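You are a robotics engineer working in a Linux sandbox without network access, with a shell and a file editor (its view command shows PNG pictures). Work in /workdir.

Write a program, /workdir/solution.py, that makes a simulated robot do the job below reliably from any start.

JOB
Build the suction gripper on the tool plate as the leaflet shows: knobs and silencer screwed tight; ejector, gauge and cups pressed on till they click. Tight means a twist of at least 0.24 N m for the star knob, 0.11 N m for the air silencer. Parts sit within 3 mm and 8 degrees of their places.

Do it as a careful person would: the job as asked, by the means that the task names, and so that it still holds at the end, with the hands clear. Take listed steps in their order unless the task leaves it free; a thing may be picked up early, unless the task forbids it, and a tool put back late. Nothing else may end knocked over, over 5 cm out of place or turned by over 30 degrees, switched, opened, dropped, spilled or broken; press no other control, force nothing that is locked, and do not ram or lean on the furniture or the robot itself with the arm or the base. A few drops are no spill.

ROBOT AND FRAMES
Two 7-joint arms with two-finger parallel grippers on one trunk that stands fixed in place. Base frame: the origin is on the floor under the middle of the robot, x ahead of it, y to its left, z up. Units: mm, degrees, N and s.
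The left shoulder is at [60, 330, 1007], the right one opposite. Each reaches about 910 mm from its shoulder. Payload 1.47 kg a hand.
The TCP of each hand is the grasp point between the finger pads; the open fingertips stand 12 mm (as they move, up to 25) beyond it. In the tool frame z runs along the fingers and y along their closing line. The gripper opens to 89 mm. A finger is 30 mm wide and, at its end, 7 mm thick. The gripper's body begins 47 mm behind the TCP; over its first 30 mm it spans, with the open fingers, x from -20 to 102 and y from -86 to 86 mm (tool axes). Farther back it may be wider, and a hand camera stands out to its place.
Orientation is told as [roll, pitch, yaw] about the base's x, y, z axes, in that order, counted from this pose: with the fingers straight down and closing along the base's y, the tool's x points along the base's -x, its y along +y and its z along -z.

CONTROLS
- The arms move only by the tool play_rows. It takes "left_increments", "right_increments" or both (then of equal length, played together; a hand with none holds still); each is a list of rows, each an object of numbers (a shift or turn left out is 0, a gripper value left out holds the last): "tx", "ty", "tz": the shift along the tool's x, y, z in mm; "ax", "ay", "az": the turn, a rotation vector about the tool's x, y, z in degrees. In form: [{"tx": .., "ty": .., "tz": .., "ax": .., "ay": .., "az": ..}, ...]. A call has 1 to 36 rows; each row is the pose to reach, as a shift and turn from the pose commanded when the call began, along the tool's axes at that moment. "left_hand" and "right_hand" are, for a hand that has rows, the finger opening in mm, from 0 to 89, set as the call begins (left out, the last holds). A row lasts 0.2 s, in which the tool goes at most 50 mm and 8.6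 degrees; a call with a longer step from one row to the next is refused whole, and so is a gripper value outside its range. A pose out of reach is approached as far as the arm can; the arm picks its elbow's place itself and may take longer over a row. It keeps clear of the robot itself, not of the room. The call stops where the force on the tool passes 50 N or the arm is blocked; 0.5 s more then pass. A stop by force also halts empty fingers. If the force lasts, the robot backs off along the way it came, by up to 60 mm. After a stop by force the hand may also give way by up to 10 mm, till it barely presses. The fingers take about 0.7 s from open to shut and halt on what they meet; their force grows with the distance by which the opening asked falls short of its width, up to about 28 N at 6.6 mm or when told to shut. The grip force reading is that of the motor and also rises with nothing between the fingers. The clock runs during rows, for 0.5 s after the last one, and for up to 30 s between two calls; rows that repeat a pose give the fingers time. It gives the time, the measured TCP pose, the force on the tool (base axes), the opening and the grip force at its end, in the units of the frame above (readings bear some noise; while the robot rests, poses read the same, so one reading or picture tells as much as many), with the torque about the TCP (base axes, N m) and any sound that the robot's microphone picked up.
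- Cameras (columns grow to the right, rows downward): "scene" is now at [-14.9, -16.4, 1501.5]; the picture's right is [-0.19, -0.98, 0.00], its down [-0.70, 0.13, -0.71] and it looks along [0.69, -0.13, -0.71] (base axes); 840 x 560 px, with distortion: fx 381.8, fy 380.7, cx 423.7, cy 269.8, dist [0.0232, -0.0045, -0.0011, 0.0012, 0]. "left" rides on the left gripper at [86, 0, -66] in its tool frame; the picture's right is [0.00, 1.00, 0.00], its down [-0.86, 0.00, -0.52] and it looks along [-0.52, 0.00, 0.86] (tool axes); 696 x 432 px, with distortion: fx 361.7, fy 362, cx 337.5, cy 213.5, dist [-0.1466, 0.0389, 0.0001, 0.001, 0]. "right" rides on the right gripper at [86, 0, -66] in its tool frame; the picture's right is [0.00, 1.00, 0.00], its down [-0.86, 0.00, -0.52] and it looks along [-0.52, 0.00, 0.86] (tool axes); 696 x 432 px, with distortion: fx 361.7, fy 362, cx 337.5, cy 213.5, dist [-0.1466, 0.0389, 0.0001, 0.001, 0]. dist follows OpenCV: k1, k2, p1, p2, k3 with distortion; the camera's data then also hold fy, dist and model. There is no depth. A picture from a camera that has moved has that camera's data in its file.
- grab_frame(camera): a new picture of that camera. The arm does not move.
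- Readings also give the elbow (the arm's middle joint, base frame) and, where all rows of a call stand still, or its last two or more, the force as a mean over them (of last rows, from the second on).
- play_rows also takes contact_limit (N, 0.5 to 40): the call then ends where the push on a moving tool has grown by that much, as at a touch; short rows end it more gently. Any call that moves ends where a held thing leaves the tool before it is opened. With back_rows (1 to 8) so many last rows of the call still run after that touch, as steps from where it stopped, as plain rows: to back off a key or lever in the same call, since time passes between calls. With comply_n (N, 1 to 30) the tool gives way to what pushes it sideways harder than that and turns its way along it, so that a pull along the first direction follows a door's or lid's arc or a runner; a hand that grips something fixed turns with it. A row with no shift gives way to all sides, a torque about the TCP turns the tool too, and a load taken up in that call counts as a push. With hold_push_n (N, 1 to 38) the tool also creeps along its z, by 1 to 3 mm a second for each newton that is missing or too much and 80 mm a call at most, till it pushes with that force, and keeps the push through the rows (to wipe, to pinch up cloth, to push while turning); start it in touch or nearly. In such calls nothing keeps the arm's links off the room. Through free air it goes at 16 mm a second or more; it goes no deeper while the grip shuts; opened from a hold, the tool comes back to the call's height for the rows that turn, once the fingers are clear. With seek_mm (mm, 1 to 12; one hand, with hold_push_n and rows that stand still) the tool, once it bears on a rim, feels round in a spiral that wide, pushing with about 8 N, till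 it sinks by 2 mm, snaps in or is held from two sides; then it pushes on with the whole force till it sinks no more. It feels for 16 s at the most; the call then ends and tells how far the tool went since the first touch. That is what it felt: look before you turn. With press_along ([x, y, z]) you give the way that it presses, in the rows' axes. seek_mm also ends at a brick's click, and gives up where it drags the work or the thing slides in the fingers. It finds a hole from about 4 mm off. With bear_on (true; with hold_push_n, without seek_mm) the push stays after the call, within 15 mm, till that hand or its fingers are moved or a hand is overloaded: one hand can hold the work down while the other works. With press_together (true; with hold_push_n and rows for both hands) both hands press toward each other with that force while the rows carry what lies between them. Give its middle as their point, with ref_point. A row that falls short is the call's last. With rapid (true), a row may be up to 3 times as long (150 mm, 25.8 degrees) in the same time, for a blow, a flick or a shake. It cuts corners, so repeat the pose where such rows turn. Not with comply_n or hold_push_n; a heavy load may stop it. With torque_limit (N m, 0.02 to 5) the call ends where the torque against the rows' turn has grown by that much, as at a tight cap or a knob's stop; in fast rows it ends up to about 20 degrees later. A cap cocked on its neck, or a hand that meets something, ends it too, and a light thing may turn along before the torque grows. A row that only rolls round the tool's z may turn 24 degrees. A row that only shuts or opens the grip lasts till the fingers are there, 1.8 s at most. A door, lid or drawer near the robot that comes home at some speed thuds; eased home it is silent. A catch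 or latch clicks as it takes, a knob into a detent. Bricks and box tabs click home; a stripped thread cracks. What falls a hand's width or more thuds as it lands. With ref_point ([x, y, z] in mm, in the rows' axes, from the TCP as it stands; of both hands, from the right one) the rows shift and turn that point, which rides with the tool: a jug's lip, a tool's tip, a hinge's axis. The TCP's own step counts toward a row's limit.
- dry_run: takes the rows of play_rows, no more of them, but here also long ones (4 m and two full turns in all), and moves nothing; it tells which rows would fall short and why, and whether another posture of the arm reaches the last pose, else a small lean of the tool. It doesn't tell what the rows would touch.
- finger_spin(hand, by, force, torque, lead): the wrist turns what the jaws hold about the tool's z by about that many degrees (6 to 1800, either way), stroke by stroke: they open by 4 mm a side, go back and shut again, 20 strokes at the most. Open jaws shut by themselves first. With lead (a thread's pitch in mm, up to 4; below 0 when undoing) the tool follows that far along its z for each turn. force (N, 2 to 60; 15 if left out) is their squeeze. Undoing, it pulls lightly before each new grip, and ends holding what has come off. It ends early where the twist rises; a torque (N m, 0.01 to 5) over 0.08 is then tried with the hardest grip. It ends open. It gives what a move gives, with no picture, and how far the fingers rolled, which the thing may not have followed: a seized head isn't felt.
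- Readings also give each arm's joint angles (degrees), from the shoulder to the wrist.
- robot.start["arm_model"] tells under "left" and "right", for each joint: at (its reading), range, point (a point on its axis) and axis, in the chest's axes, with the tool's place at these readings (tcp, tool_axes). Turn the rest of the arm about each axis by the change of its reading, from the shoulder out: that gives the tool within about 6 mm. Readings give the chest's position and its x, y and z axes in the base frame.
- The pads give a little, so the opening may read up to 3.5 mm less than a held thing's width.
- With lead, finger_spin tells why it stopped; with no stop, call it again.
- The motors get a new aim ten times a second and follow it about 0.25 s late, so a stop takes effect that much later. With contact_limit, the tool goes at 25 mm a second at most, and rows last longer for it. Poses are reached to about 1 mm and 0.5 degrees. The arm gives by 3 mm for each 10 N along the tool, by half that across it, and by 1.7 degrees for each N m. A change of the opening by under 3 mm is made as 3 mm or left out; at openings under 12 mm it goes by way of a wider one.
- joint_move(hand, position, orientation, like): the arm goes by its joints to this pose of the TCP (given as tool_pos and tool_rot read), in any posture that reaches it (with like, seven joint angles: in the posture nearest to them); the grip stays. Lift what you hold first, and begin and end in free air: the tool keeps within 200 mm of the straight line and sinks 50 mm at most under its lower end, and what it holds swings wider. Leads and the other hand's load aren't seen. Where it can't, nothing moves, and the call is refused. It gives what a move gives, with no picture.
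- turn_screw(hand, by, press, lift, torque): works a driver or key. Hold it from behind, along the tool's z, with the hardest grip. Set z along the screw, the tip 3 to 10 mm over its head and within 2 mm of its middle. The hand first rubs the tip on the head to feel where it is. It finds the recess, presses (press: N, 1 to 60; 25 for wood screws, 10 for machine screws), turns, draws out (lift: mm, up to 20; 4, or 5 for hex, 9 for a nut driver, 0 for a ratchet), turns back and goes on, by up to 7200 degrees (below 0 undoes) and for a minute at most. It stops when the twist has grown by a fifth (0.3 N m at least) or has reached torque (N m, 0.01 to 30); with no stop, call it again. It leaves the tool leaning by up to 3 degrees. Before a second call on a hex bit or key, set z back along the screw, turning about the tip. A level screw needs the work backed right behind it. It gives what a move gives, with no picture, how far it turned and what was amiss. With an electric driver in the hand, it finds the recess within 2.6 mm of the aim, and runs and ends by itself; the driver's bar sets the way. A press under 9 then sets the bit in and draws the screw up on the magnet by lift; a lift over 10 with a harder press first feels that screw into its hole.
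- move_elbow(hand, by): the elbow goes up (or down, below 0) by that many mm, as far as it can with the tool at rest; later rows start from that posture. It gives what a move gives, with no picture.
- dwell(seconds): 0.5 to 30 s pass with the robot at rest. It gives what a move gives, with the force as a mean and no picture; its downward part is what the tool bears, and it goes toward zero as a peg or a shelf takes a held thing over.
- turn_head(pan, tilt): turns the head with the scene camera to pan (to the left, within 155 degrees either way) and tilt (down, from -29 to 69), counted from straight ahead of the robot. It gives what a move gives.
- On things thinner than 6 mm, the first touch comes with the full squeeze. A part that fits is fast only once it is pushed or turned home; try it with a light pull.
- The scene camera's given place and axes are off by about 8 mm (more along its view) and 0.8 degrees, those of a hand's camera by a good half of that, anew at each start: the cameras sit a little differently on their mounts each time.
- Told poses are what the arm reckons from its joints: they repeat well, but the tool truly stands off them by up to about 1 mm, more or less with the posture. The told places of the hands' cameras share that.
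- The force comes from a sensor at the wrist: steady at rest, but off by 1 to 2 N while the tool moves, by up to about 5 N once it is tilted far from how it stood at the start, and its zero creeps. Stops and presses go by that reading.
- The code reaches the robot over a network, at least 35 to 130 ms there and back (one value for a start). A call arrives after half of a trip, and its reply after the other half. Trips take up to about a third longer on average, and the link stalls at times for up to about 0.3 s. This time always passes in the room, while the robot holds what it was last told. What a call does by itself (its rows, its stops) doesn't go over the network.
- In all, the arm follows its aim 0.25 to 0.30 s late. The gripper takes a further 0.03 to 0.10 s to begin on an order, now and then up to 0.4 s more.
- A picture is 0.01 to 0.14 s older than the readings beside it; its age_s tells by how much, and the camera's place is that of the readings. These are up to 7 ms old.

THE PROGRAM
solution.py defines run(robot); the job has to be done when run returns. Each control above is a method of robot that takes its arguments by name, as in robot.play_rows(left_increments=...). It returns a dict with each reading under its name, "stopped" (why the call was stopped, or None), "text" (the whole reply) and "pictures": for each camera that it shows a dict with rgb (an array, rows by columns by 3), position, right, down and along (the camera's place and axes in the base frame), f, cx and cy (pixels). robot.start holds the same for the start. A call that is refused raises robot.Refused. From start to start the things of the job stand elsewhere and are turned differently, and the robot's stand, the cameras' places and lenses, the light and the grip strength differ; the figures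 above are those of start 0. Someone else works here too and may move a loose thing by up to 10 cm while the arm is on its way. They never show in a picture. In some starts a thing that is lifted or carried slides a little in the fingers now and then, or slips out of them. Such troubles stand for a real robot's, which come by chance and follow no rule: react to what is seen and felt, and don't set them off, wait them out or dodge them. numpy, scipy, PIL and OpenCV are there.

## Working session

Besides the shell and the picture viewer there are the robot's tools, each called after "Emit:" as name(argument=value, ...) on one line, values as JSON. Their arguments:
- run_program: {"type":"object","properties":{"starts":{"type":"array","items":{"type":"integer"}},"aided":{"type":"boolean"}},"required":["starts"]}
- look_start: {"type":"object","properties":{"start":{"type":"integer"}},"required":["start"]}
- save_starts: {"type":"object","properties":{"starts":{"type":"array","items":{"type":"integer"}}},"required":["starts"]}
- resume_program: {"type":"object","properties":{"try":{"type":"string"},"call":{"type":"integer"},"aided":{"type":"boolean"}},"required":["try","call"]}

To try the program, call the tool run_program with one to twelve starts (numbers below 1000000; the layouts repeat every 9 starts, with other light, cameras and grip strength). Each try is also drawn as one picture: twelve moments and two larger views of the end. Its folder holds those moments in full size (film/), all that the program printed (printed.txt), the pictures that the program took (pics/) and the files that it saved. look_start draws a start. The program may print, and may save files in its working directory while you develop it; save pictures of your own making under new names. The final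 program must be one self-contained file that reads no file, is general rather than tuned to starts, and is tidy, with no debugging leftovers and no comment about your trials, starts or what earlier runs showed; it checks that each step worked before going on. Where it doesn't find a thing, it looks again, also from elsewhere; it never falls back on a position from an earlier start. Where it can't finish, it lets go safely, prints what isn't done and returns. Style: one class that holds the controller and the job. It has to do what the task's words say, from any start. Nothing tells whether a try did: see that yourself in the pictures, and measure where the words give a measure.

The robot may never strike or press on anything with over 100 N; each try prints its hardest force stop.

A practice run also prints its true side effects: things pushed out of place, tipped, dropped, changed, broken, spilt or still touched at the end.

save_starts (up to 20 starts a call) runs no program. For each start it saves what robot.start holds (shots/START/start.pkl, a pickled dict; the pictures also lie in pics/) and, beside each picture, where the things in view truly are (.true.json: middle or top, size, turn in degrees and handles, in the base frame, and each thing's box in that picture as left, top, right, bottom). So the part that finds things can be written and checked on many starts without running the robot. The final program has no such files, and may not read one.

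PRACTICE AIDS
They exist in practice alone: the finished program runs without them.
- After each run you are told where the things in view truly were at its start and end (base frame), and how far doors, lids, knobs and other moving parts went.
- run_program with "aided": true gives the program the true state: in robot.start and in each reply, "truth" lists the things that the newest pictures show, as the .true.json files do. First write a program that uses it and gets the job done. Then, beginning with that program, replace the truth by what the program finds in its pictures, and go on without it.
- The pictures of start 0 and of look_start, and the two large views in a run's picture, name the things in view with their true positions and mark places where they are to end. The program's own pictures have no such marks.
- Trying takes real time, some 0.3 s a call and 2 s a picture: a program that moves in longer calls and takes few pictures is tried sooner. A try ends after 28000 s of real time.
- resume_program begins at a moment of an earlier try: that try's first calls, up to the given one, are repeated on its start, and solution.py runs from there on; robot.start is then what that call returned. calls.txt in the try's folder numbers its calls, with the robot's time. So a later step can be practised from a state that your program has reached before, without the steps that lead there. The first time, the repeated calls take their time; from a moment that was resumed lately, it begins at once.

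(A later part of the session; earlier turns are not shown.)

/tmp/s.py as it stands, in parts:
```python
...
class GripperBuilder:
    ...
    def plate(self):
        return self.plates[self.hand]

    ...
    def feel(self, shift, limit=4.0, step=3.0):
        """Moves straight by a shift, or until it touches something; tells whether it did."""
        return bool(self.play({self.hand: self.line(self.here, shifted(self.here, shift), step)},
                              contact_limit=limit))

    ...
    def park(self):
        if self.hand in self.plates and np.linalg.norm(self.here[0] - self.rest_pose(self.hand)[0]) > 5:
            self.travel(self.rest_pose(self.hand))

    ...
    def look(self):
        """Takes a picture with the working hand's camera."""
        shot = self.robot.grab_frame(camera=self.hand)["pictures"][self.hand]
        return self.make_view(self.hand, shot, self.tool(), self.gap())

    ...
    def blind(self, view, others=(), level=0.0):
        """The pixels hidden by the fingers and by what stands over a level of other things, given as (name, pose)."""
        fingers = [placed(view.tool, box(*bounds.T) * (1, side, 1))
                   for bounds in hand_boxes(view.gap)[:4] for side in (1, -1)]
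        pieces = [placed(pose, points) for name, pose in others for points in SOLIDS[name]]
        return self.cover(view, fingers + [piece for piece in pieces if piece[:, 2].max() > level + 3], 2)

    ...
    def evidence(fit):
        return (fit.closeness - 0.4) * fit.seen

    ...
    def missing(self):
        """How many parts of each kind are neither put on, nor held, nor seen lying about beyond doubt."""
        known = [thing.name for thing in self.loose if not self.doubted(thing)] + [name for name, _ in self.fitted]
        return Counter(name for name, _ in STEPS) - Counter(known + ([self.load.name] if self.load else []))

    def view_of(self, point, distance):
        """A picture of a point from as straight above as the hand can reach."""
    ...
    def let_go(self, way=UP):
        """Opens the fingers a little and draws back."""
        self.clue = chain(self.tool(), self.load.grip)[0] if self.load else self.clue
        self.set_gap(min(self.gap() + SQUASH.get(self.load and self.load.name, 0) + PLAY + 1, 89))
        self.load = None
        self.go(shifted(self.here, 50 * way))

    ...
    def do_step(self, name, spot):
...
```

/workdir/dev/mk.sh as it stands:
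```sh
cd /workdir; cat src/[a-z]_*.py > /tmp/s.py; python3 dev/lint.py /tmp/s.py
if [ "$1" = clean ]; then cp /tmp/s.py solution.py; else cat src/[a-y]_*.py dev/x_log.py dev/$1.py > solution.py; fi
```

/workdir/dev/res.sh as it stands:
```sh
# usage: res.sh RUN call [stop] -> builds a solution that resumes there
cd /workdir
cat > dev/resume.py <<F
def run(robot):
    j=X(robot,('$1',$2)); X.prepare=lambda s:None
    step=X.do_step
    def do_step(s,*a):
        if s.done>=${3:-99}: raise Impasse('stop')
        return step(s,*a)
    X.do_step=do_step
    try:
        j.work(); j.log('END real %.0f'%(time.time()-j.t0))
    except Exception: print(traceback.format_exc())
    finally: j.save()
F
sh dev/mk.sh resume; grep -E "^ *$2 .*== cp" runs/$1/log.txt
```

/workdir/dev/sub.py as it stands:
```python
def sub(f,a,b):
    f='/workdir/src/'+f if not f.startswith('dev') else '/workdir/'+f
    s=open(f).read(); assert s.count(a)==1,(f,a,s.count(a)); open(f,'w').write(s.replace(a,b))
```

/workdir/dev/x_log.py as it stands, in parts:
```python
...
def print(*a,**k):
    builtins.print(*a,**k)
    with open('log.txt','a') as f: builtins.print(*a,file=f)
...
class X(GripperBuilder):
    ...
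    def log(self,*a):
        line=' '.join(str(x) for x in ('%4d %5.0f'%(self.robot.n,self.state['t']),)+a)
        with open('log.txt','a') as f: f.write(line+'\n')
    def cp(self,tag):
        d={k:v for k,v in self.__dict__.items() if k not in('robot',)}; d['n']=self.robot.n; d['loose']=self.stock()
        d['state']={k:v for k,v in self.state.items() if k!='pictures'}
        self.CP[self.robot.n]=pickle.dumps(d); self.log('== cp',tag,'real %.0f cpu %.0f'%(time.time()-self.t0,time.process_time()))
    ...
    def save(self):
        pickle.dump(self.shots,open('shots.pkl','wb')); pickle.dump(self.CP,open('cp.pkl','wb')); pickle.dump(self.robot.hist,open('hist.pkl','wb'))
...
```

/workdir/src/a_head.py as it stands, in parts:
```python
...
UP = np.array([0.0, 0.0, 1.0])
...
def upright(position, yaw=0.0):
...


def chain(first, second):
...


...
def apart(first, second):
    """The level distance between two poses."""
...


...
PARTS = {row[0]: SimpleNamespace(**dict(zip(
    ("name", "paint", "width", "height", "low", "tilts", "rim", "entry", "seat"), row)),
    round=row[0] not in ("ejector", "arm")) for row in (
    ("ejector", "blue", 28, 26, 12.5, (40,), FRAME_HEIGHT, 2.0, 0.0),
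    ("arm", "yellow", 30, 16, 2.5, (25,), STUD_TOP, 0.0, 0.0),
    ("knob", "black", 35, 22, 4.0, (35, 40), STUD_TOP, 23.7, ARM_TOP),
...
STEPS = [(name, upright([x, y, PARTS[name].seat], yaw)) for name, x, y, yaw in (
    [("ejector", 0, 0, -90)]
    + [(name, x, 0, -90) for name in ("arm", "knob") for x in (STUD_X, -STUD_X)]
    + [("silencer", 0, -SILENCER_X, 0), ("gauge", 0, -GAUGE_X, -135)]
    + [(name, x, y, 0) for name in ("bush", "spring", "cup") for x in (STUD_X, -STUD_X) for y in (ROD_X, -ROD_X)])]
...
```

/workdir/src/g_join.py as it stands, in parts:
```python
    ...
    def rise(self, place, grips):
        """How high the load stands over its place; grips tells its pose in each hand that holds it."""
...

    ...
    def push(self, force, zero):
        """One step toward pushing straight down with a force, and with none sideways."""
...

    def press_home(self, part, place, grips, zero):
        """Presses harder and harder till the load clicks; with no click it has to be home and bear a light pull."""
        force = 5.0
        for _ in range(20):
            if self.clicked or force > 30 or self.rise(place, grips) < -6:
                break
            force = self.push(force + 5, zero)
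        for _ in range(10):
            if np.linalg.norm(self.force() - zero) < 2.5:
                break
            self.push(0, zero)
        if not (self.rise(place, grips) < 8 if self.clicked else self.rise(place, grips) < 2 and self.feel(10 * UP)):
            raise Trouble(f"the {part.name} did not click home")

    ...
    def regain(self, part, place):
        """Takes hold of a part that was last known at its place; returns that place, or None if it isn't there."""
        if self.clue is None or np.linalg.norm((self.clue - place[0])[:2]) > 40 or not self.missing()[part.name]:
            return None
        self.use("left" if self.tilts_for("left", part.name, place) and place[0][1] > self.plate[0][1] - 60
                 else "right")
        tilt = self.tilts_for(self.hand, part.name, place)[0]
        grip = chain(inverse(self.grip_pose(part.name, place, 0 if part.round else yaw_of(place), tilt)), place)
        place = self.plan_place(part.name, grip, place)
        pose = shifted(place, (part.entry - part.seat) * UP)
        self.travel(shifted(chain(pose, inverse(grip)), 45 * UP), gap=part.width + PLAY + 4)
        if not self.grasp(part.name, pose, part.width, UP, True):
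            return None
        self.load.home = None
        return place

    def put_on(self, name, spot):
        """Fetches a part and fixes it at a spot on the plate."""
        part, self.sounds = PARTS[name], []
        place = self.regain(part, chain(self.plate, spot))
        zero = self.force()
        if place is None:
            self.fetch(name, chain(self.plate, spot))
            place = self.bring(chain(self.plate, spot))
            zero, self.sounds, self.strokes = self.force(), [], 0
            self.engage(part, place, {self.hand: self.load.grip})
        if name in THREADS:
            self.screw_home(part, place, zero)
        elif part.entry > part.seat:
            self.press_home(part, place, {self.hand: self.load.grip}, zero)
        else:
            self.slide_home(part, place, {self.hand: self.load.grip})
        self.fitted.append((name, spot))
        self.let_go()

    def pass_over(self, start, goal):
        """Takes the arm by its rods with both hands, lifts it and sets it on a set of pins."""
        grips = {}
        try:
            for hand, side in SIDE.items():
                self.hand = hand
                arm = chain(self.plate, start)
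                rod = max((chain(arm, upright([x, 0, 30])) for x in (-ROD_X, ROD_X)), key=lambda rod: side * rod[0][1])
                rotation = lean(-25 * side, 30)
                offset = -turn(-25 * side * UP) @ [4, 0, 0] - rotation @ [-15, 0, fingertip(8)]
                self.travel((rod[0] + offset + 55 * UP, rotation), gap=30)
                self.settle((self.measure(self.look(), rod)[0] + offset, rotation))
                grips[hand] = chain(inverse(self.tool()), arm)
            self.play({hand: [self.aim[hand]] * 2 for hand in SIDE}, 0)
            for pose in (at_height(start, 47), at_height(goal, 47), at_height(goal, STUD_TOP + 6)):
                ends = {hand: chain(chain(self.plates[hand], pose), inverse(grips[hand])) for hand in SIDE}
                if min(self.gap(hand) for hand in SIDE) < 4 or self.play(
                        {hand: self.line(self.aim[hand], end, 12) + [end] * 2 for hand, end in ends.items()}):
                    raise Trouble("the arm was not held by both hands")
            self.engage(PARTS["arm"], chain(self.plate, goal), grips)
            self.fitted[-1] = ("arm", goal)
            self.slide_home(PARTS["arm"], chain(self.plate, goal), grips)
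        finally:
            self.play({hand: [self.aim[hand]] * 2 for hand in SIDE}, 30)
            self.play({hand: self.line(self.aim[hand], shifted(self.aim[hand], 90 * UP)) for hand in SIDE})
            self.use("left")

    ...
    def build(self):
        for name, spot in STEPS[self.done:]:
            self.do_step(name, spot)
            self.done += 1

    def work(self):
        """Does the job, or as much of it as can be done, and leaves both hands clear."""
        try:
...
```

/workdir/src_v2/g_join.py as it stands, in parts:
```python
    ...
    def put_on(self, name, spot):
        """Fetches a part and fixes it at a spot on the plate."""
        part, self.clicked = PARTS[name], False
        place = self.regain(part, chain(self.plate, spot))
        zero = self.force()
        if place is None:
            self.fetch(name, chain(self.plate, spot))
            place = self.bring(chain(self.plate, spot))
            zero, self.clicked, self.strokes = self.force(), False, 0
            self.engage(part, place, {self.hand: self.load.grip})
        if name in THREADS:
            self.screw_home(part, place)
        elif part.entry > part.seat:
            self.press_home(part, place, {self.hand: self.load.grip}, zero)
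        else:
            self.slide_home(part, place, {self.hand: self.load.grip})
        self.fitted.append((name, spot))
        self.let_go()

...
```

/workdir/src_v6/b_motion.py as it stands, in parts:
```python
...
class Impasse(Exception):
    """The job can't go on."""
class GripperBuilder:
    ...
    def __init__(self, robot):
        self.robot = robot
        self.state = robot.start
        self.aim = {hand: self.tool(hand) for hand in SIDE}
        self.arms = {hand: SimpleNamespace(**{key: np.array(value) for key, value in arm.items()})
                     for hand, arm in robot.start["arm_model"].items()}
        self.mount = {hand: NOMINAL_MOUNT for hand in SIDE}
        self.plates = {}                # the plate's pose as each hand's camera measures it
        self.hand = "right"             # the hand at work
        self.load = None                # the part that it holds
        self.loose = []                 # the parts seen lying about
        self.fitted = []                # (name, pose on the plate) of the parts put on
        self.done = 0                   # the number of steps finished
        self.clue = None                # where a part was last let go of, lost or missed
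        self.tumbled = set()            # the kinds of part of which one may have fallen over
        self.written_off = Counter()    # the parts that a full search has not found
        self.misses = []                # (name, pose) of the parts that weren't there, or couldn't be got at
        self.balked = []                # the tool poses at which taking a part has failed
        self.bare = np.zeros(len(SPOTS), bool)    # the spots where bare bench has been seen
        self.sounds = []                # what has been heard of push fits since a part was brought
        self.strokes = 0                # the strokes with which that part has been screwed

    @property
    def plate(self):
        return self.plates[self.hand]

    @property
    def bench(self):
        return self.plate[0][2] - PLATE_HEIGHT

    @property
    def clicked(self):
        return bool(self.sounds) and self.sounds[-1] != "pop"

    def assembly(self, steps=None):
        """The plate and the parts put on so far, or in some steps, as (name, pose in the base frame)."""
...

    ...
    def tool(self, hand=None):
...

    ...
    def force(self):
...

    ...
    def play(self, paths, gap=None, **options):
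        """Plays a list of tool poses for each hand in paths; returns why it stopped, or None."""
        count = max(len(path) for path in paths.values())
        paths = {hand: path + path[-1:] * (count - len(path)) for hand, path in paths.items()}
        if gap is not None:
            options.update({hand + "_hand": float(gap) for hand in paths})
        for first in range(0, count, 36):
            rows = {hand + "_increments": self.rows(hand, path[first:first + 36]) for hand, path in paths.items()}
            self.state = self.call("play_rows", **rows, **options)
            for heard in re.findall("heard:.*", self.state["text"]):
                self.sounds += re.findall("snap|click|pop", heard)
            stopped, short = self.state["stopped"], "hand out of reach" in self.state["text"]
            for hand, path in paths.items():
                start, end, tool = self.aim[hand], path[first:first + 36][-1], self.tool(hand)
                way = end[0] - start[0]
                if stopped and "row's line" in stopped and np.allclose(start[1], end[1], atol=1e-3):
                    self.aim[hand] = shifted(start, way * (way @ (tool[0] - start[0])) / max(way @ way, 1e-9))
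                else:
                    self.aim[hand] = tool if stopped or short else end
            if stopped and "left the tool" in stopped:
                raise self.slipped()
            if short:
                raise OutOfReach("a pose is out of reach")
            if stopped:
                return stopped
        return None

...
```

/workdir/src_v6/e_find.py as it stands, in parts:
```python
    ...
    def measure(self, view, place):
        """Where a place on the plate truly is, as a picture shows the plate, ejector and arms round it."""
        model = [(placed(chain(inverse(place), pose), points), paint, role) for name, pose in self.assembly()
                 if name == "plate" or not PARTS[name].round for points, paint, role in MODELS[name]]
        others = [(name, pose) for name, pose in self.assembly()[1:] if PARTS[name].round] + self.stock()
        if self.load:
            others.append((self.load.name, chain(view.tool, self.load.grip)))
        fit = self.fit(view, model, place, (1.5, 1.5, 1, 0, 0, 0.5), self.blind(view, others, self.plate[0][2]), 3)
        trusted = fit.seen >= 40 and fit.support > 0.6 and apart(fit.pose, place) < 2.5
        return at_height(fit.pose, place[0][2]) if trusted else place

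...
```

```bash
cd /workdir; grep -il "pop" runs/03[3-8]_*/log.txt runs/04*/log.txt; cat runs/03[3-8]_*/log.txt runs/042*/log.txt | grep -o "heard: [a-z ,]*" | sort | uniq -c; cat runs/03[3-8]_*/log.txt runs/042*/log.txt | grep "^Trouble" | sed 's/(.*//' | sort | uniq -c
cd dev; cat > /tmp/e.py <<'E'
from sub import sub
sub('e_find.py','''        fit = self.fit(view, model, place, (1.5, 1.5, 1, 0, 0, 0.5), self.blind(view, others, self.plate[0][2]), 3)
        trusted = fit.seen >= 40 and fit.support > 0.6 and apart(fit.pose, place) < 2.5
''','''        blind = self.blind(view, others, self.plate[0][2])
        near = self.fit(view, model, place, (1.5, 1.5, 1, 0, 0, 0.5), blind, 3)
        far = max((self.fit(view, model, place, (3, 3, 2, 0, 0, 1), blind, reach) for reach in (8, 12)),
                  key=self.evidence)
        fit = far if self.evidence(far) > self.evidence(near) + 15 else near
        trusted = fit.seen >= 40 and fit.support > 0.6 and apart(fit.pose, place) < min(2 + fit.seen / 35, 8)
''')
sub('g_join.py','''force > 30 or''','''force > 35 or''')
sub('g_join.py','''        if not (self.rise(place, grips) < 8 if self.clicked else self.rise(place, grips) < 2 and self.feel(10 * UP)):
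''','''        fast = self.clicked or [self.push(-6, zero) for _ in range(3)][-1] < -4.5
        if not fast or self.rise(place, grips) > 8:
''')
E
PYTHONPATH=. python3 /tmp/e.py; cd ..; sh dev/res.sh 042_start106 46 5
```

```text
runs/034_start63/log.txt
runs/038_start87/log.txt
      3 heard: pop
    344 heard: snap
      1 heard: snap, snap
      1 heard: thud
     15 Trouble: a part slipped out of the fingers.
      6 Trouble: the arm was not held by both hands.
      2 Trouble: the ejector did not click home.
      1 Trouble: the hand is held off its pose.
      1 Trouble: the knob has shifted in the fingers.
      1 Trouble: the knob is no longer on its stud.
      1 Trouble: the silencer did not click home.
      1 Trouble: the silencer has shifted in the fingers.
unused globals ['PIN_TOP', '_', 'lobe', 'skeleton']
  46    63 == cp 0 real 80 cpu 7
```

```bash
cd /workdir; grep -B6 -A12 "pop" runs/034_start63/log.txt runs/038_start87/log.txt | cut -d/ -f3- | cut -c1-200
```

```text
log.txt- 449   887 == cp 5 real 995 cpu 21
log.txt- 449   887 STEP 5 silencer [  0. -25.  26.]
log.txt- 452   892   pick silencer (894.8 301.5 740.5 y0 t0) left hd 0 tilt 45 room 26.8  #44
log.txt- 464   905    load #46 [0.7 0.2 0. ] bias 0.0 sup 0.75/52 gap 24.8 
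log.txt- 467   912    load #47 [ 0. -0.  0.] bias 0.0 sup 0.46/52 gap 24.8 
log.txt- 467   912    measure #47 [0. 0. 0.] 0.0 FAILED hd 9
log.txt: 473   920    ! ['heard: pop'] [700.9 -46.1 857.9] by lower engage
log.txt- 473   920      lower [ 0.4 -1.   7.4] F [0.7 1.3 1.7] gap 24.8
log.txt- 475   923      lower [ 1.6 -0.4 11.1] F [0.7 1.2 0.8] gap 24.8
log.txt- 477   926      lower [ 1.4  2.6 12. ] F [1.6 1.3 1.5] gap 24.8
log.txt- 479   929      lower [-0.3 -1.   9.1] F [ 3.2 -0.6  0.6] gap 24.8
log.txt- 481   932      lower [-0.4 -1.   6.9] F [2.  1.1 2.5] gap 24.8
log.txt- 541  1081    screw 14 -0.11 -0.15 -0.17 -0.18 -0.17 -0.12 | -0.12 -0.13 -0.12 0.05 0.00 0.04 0.23 0.31 0.26 0.25
log.txt- 564  1111    press 4/-0.1 8/0.1 11/0.0 13/-0.8 17/-0.9 21/-0.9 24/-1.0 26/-1.1 30/-1.3 32/-1.3 rise 6.6
log.txt-Trouble: the silencer did not click home.
log.txt- 570  1120    REGAIN True
log.txt- 587  1158    screw 16 -0.10 -0.16 -0.17 -0.19 -0.18 -0.12 | -0.17 -0.19 -0.18 -0.12 -0.13 -0.12 0.19 0.13 0.28 0.30
log.txt- 589  1160 == cp 6 real 1313 cpu 22
log.txt- 589  1160 STEP 6 gauge [ 0. 29. 26.]
--
log.txt- 885  1515    route: tried 15 dry 1 strain 2.1 2.1s [ 33  27   3 104  12  10 -16] -> [ -2  41  18 112   4 -42 -15] 
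log.txt- 887  1522   SHIFT cup (792.1 -186.1 762.2 y-117 t87) right hd 13 tilt 70 room 0.0  #96
log.txt- 888  1522    route: tried 15 dry 1 strain 3.2 1.9s [ -2  41  19 112   5 -42 -15] -> [ -1  56  17 106   2 -50 -16] 
log.txt- 894  1531      felt after 13.6 of 45.0 F [-3.4  0.6 -0.8]
log.txt- 896  1533    grasp False gap 85.7
log.txt- 897  1534   PICK FAILED None 85.7
log.txt: 899  1536    ! ['heard: pop'] [ 760.9 -180.4  920.7] by travel travel
log.txt- 901  1538   SHIFT cup (792.3 -185.8 762.2 y-116 t87) right hd 14 tilt 70 room 0.0  #98
log.txt- 902  1538    route: tried 15 dry 1 strain 3.2 1.8s [  0  36  15 111   9 -27 -15] -> [ -1  56  17 106   0 -50 -15] 
log.txt- 910  1549      felt after 15.2 of 45.0 F [-2.1  1.5 -1.1]
log.txt- 912  1551    grasp False gap 85.7
log.txt- 913  1552   PICK FAILED None 85.7
log.txt- 917  1556   SHIFT cup (792.0 -186.0 762.2 y-117 t87) right hd 13 tilt 70 room 0.1  #100
log.txt- 918  1556    route: tried 15 dry 1 strain 3.2 1.9s [ -2  41  18 112   3 -42 -14] -> [  0  56  16 106   2 -50 -15] 
log.txt- 926  1567      felt after 11.6 of 45.0 F [-2.7  0.5 -0.9]
log.txt- 928  1569    grasp False gap 85.7
log.txt- 929  1570   PICK FAILED None 85.7
log.txt- 933  1574   SHIFT cup (792.3 -186.2 762.2 y-116 t87) right hd 14 tilt 60 room -0.3  #102
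log.txt- 935  1577    ! ['heard: snap'] [ 760.8 -181.3  826.1] by travel travel
--
log.txt- 944  1586   PICK FAILED None 85.7
log.txt- 948  1589   SHIFT cup (791.9 -186.1 762.2 y-117 t87) right hd 13 tilt 70 room 0.1  #104
log.txt- 949  1589    route: tried 15 dry 1 strain 3.2 1.8s [ -1  41  16 112   2 -42 -12] -> [  1  56  14 106   2 -50 -13] 
log.txt- 955  1599      felt after 13.1 of 45.0 F [-2.2  1.  -0.9]
log.txt- 957  1601    grasp False gap 85.7
log.txt- 958  1602   PICK FAILED None 85.7
log.txt: 960  1603    ! ['heard: pop'] [ 760.5 -180.9  920.8] by travel travel
log.txt- 962  1605   SHIFT cup (791.9 -186.3 762.2 y-117 t87) right hd 13 tilt 70 room -0.1  #106
log.txt- 963  1605    route: tried 15 dry 1 strain 3.2 1.9s [  0  41  15 112   2 -42 -12] -> [  2  55  14 106   1 -50 -12] 
log.txt- 968  1614      felt after 14.9 of 45.0 F [-3.1  0.5 -0.8]
log.txt- 970  1616    grasp False gap 85.7
log.txt- 971  1617   PICK FAILED None 85.7
log.txt-1015  1667    route: tried 8 dry 1 strain 2.0 0.8s [ -42   43   47  102   40   37 -108] -> [113  42 -65 145  38 -18  26] 
log.txt-1018  1674    route: tried 2 dry 1 strain 1.5 0.2s [111  41 -63 144  43 -19  21] -> [  23   38  -25   93   95   43 -110] 
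log.txt-1035  1699    route: tried 20 dry 1 strain 2.0 0.4s [ 65 -52 -70 137 -68  46  33] -> [ 112  -51 -100   97  -67   47   28] 
log.txt-1038  1702    route: tried 25 dry 1 strain 2.1 2.1s [ 111  -51 -100   97  -67   47   28] -> [121 -93 -93 101 -59  42 -44] 
log.txt-1041  1708    route: tried 25 dry 1 strain 4.2 3.4s [120 -93 -93 102 -59  41 -44] -> [ 147  -65  -92  137 -127   87  112] 
log.txt-1044  1717    route: tried 5 dry 1 strain 2.5 0.5s [ 147  -68  -91  137 -128   90  110] -> [131 -85 -99  93 -82  26  -4] 
log.txt-1049  1725    route: tried 25 dry 1 strain 2.4 2.4s [ 28 -16 -30 137 -14  27   7] -> [ 24  41 -16 112  -4 -42  13] 
```

Emit:
resume_program(try="042_start106", call=46)

```text
start 106: the program ran to its end; ended at 847 s after 395 calls; force stops 0; side effects: none; picture: runs/046_start106/film.png
truly, at the start (base frame, mm): cup arm middle [719.0, 122.0, 778.0], turned 18.0 degrees; guide bush middle [638.0, -168.0, 748.0], turned 74.0 degrees; coil spring middle [725.0, -136.0, 753.0], turned 92.0 degrees; guide bush middle [570.0, -157.0, 748.0], turned 74.0 degrees; coil spring middle [602.0, -255.0, 753.0], turned 76.0 degrees; cup arm middle [696.0, 241.0, 778.0], turned 2.0 degrees; guide bush middle [525.0, -281.0, 748.0], turned 100.0 degrees; coil spring middle [575.0, -205.0, 753.0], turned 118.0 degrees; guide bush middle [561.0, -352.0, 748.0], turned 80.0 degrees; coil spring middle [568.0, -310.0, 753.0], turned 59.0 degrees; star knob middle [598.0, 329.0, 751.0], turned 74.0 degrees; suction cup middle [705.0, -203.0, 760.0], turned 91.0 degrees; suction cup middle [687.0, -273.0, 760.0], turned 80.0 degrees; star knob middle [584.0, 390.0, 751.0], turned 106.0 degrees; suction cup middle [773.0, -221.0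, 760.0], turned 92.0 degrees; suction cup middle [701.0, -368.0, 760.0], turned 116.0 degrees
truly, at the end (base frame, mm): cup arm middle [780.0, -20.0, 823.0], turned -90.0 degrees; guide bush middle [638.0, -168.0, 748.0], turned 74.0 degrees; coil spring middle [725.0, -136.0, 753.0], turned 92.0 degrees; guide bush middle [570.0, -157.0, 748.0], turned 74.0 degrees; coil spring middle [602.0, -255.0, 753.0], turned 76.0 degrees; cup arm middle [640.0, -20.0, 823.0], turned -90.0 degrees; guide bush middle [525.0, -281.0, 748.0], turned 100.0 degrees; coil spring middle [575.0, -205.0, 753.0], turned 118.0 degrees; guide bush middle [561.0, -352.0, 748.0], turned 80.0 degrees; coil spring middle [568.0, -310.0, 753.0], turned 59.0 degrees; star knob middle [640.0, -20.0, 812.0], turned 46.0 degrees; suction cup middle [705.0, -203.0, 760.0], turned 91.0 degrees; suction cup middle [687.0, -273.0, 760.0], turned 80.0 degrees; star knob middle [780.0, -20.0, 812.0], turned 78.0 degrees; suction cup middle [773.0, -221.0, 760.0], turned 92.0 degrees; suction cup middle [701.0, -368.0, 760.0], turned 116.0 degrees
Stopped: stop. Not put on: 1 x silencer, 1 x gauge, 4 x bush, 4 x spring, 4 x cup
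```

```bash
cd /workdir/dev; grep -vE "route: tried|SWING" ../runs/046_start106/log.txt | cut -c1-180 | grep -E "press|measure|lower|screw|Troub"; cat > /tmp/e.py <<'E'
from sub import sub
sub('b_motion.py','''        self.sounds = []                # what has been heard of push fits since a part was brought
        self.strokes = 0                # the strokes with which that part has been screwed
''','''        self.clicked = False            # whether the part that was brought last has been heard to click home
        self.strokes = 0                # the strokes with which it has been screwed
        self.sprung = None              # the tool's pose when a push fit was heard to spring open
''')
sub('b_motion.py','''    @property
    def clicked(self):
        return bool(self.sounds) and self.sounds[-1] != "pop"

''','')
sub('b_motion.py','''            for heard in re.findall("heard:.*", self.state["text"]):
                self.sounds += re.findall("snap|click|pop", heard)
''','''            for sound in re.findall("snap|click|pop", "".join(re.findall("heard:.*", self.state["text"]))):
                self.clicked = sound != "pop"
                self.sprung = self.sprung if self.clicked else self.tool()
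''')
sub('g_join.py','''        """Takes hold of a part that was last known at its place; returns that place, or None if it isn't there."""
        if self.clue is None or np.linalg.norm((self.clue - place[0])[:2]) > 40 or not self.missing()[part.name]:
            return None
''','''        """Takes hold of a part that sits loose at its place; returns that place, or None if it isn't there."""
''')
sub('g_join.py','''        part, self.sounds = PARTS[name], []
        place = self.regain(part, chain(self.plate, spot))
        zero = self.force()
''','''        part, place, self.clicked = PARTS[name], chain(self.plate, spot), False
        lost_there = self.missing()[name] and self.clue is not None and apart(upright(self.clue), place) < 40
        place = self.regain(part, place) if lost_there else None
        zero = self.force()
''')
sub('g_join.py','''zero, self.sounds, self.strokes = self.force(), [], 0''','''zero, self.clicked, self.strokes = self.force(), False, 0''')
sub('g_join.py','''    def pass_over(self''','''    def press_again(self):
        """Presses the push fit home again that is nearest to where one was heard to spring open."""
        name, place = min((fit for fit in self.assembly() if fit[0] in ("ejector", "gauge", "cup")),
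                          key=lambda fit: apart(fit[1], self.sprung))
        self.sprung, self.clicked = None, False
        place = self.regain(PARTS[name], place)
        if place is None:
            raise Impasse(f"the {name} has sprung off")
        self.press_home(PARTS[name], place, {self.hand: self.load.grip}, self.force())
        self.let_go()

    def pass_over(self''')
sub('g_join.py','''            self.done += 1
''','''            self.done += 1
            if self.sprung:
                self.press_again()
''')
E
PYTHONPATH=. python3 /tmp/e.py; cd ..; grep "== cp" runs/034_start63/log.txt | head -8; python3 - <<'E'
import pickle,sys
sys.path.insert(0,'dev')
d=pickle.load(open('runs/034_start63/cp.pkl','rb'))
import pickletools
print(list(d))
print(sorted({a for op,a,_ in pickletools.genops(d[589]) if isinstance(a,str) and len(a)<20}))
E
```

```text
  63    86    measure #3 [-1.   1.7  0. ] 0.2  hd -90
  69    94      lower [-0.1 -0.1  1.6] F [ 0.3 -0.4 -0.4] gap 27.9
  84   112    press 6/1.5 11/1.4 15/1.4 18/1.3 22/1.2 26/0.0 rise 0.1
 103   138    measure #7 [-1.4 -0.1  0. ] 0.5  hd -91
 109   146      lower [-0.2  0.4 13.4] F [-0.2  0.  -3.3] gap 29.9
 111   155      lower [-0.5  0.9  2.7] F [ 0.4  0.3 -3.3] gap 29.9
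 121   173    measure #9 [-1.6 -0.6  0. ] 0.2  hd -25
 128   181    measure #10 [ 0.2 -0.5  0. ] 0.1  hd 25
 137   197      lower [ 1.6 -1.2 10.9] [-0.1 -0.7 10.4] F [-0.1 -0.5  1.3] gap 8.2
 139   205      lower [ 2.9 -1.   0.9] [ 0.2 -0.5 -0.1] F [-0.6  3.7  3.6] gap 8.2
 163   236    measure #15 [-1.6  0.1  0. ] 0.4  hd -91
 169   245      lower [-0.4  0.7 11.4] F [ 0.4  0.2 -4.1] gap 29.9
 171   253      lower [-0.3  0.9  2.1] F [ 0.   0.2 -3.6] gap 29.9
 193   289    measure #20 [1.1 4.6 0. ] 0.4  hd 12
 199   297      lower [-0.4 -0.   5.3] F [-0.1 -0.5  1.1] gap 34.3
 303   550    screw 28 0.00 0.04 0.05 0.02 -0.01 0.00 | -0.03 0.32 0.41 0.30 0.22 0.34 0.36 0.28 0.39 0.41
 322   576    measure #24 [0.  2.1 0. ] 0.1  hd 8
 328   584      lower [-0.9 -0.1  3.9] F [0.7 0.6 0.6] gap 34.0
 435   838    screw 28 -0.10 -0.11 -0.09 -0.07 -0.07 -0.09 | 0.18 0.28 0.20 0.31 0.62 0.26 0.35 0.23 0.18 0.40
  42    59 == cp 0 real 63 cpu 6
  80   112 == cp 1 real 112 cpu 9
 159   231 == cp 2 real 256 cpu 15
 189   277 == cp 3 real 317 cpu 18
 319   585 == cp 4 real 643 cpu 19
 449   887 == cp 5 real 995 cpu 21
 589  1160 == cp 6 real 1313 cpu 22
 627  1212 == cp 7 real 1380 cpu 22
[42, 80, 159, 189, 319, 449, 589, 627, 655, 682, 711, 740, 766, 789, 822, 848, 879, 916, 947]
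['-0.10', '-0.12', '-0.13', '-0.16', '-0.17', '-0.18', '-0.19', '0.13', '0.19', '0.28', '0.30', '3/4.9', '<', 'Counter', 'SimpleNamespace', '_reconstruct', 'aim', 'arm', 'arms', 'at', 'axis', 'b1', 'balked', 'bare', 'bush', 'chest axes', 'chest position', 'clue', 'collections', 'cup', 'done', 'dtype', 'ejector', 'f8', 'fitted', 'fs', 'gauge', 'hand', 'head pan, tilt', 'knob', 'left', 'left_elbow', 'left_finger_gap', 'left_ft_force', 'left_grip_force', 'left_joint angles', 'left_tool_pos', 'left_tool_rot', 'left_wrist_torque', 'lf', 'lfc', 'lfi', 'load', 'loose', 'misses', 'mount', 'n', 'ndarray', 'nst', 'numpy', 'pg', 'plates', 'point', 'pred', 'range', 'right', 'right_elbow', 'right_finger_gap', 'right_ft_force', 'right_grip_force', 'right_joint angles', 'right_tool_pos', 'right_tool_rot', 'right_wrist_torque', 'scalar', 'silencer', 'slides', 'sounds', 'spring', 'state', 'stopped', 'strokes', 't', 't0', 'tcp', 'text', 'tool_axes', 'tumbled', 'tw', 'types', 'written_off', '|']
```

```bash
cd /workdir; cat > dev/resume.py <<'F'
def run(robot):
    j=X(robot,('034_start63',589)); X.prepare=lambda s:None
    try:
        j.sprung=j.tool(); j.press_again(); j.look(); j.log('again done')
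        j.do_step(*STEPS[6]); j.done+=1; j.park()
        j.view_of(j.plate[0],250)
    except Exception: print(traceback.format_exc())
    finally: j.save()
F
sh dev/mk.sh resume
```

```text
unused globals ['PIN_TOP', '_', 'lobe', 'skeleton']
```

Emit:
resume_program(try="034_start63", call=589)

```text
start 63: the program ran to its end; ended at 1252 s after 67 calls; force stops 0; side effects: none; picture: runs/047_start63/film.png
truly, at the start (base frame, mm): cup arm middle [673.0, 124.0, 778.0], turned 30.0 degrees; guide bush middle [611.0, -167.0, 748.0], turned 86.0 degrees; coil spring middle [611.0, -103.0, 753.0], turned 106.0 degrees; guide bush middle [550.0, -179.0, 748.0], turned 103.0 degrees; coil spring middle [529.0, -226.0, 753.0], turned 95.0 degrees; cup arm middle [750.0, 245.0, 778.0], turned -3.0 degrees; guide bush middle [530.0, -301.0, 748.0], turned 67.0 degrees; coil spring middle [656.0, -265.0, 753.0], turned 64.0 degrees; guide bush middle [550.0, -356.0, 748.0], turned 119.0 degrees; coil spring middle [749.0, -297.0, 753.0], turned 79.0 degrees; star knob middle [532.0, 306.0, 751.0], turned 61.0 degrees; suction cup middle [739.0, -249.0, 760.0], turned 88.0 degrees; suction cup middle [587.0, -254.0, 760.0], turned 85.0 degrees; star knob middle [544.0, 388.0, 751.0], turned 120.0 degrees; suction cup middle [700.0, -155.0, 760.0], turned 113.0 degrees; suction cup middle [719.0, -365.0, 760.0], turned 117.0 degrees
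truly, at the end (base frame, mm): cup arm middle [780.0, -20.0, 823.0], turned -90.0 degrees; guide bush middle [611.0, -167.0, 748.0], turned 86.0 degrees; coil spring middle [539.0, -490.0, 753.0], turned 46.0 degrees; guide bush middle [550.0, -179.0, 748.0], turned 103.0 degrees; coil spring middle [529.0, -226.0, 753.0], turned 95.0 degrees; cup arm middle [640.0, -20.0, 823.0], turned -90.0 degrees; guide bush middle [530.0, -301.0, 748.0], turned 67.0 degrees; coil spring middle [656.0, -265.0, 753.0], turned 64.0 degrees; guide bush middle [550.0, -356.0, 748.0], turned 119.0 degrees; coil spring middle [749.0, -297.0, 753.0], turned 79.0 degrees; star knob middle [640.0, -20.0, 812.0], turned 46.0 degrees; suction cup middle [739.0, -249.0, 760.0], turned 88.0 degrees; suction cup middle [587.0, -254.0, 760.0], turned 85.0 degrees; star knob middle [780.0, -20.0, 812.0], turned 82.0 degrees; suction cup middle [700.0, -155.0, 760.0], turned 113.0 degrees; suction cup middle [719.0, -365.0, 760.0], turned 117.0 degrees
```

```bash
cd /workdir; cut -c1-200 runs/047*/log.txt
```

```text
 593  1170    REGAIN True
 598  1176    ! ['heard: snap'] [709.1 -11.8 826.8] by push push
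 604  1184    press 5/2.0 9/1.9 13/1.8 16/1.7 20/0.4 rise 0.4
 607  1186 again done
 607  1186 == cp 6 real 20 cpu 1
 607  1186 STEP 6 gauge [ 0. 29. 26.]
 610  1191   pick gauge (809.1 390.0 740.5 y-116 t0) left hd 0 tilt 35 room 405.9  #1
 622  1204    load #3 [ 0.5  0.3 -0. ] bias 0.3 sup 0.90/82 gap 35.6 
 625  1210    load #4 [0. 0. 0.] bias 0.3 sup 0.95/82 gap 35.6 
 625  1210    measure #4 [ 0.1 -0.3  0. ] -0.2  hd -18
 631  1219      lower [1.  0.2 9.3] F [1.2 2.2 1.1] gap 35.6
 640  1230    ! ['heard: snap'] [705.9  12.1 845.4] by push push
 649  1241    press 1/7.0 -0/2.4 4/1.4 7/1.3 10/1.2 14/1.2 17/1.1 20/1.0 23/-0.1 rise -0.1
```

```bash
cd /workdir; rm -rf src_v7; cp -r src src_v7; sh dev/mk.sh full
```

```text
unused globals ['PIN_TOP', '_', 'lobe', 'skeleton']
```

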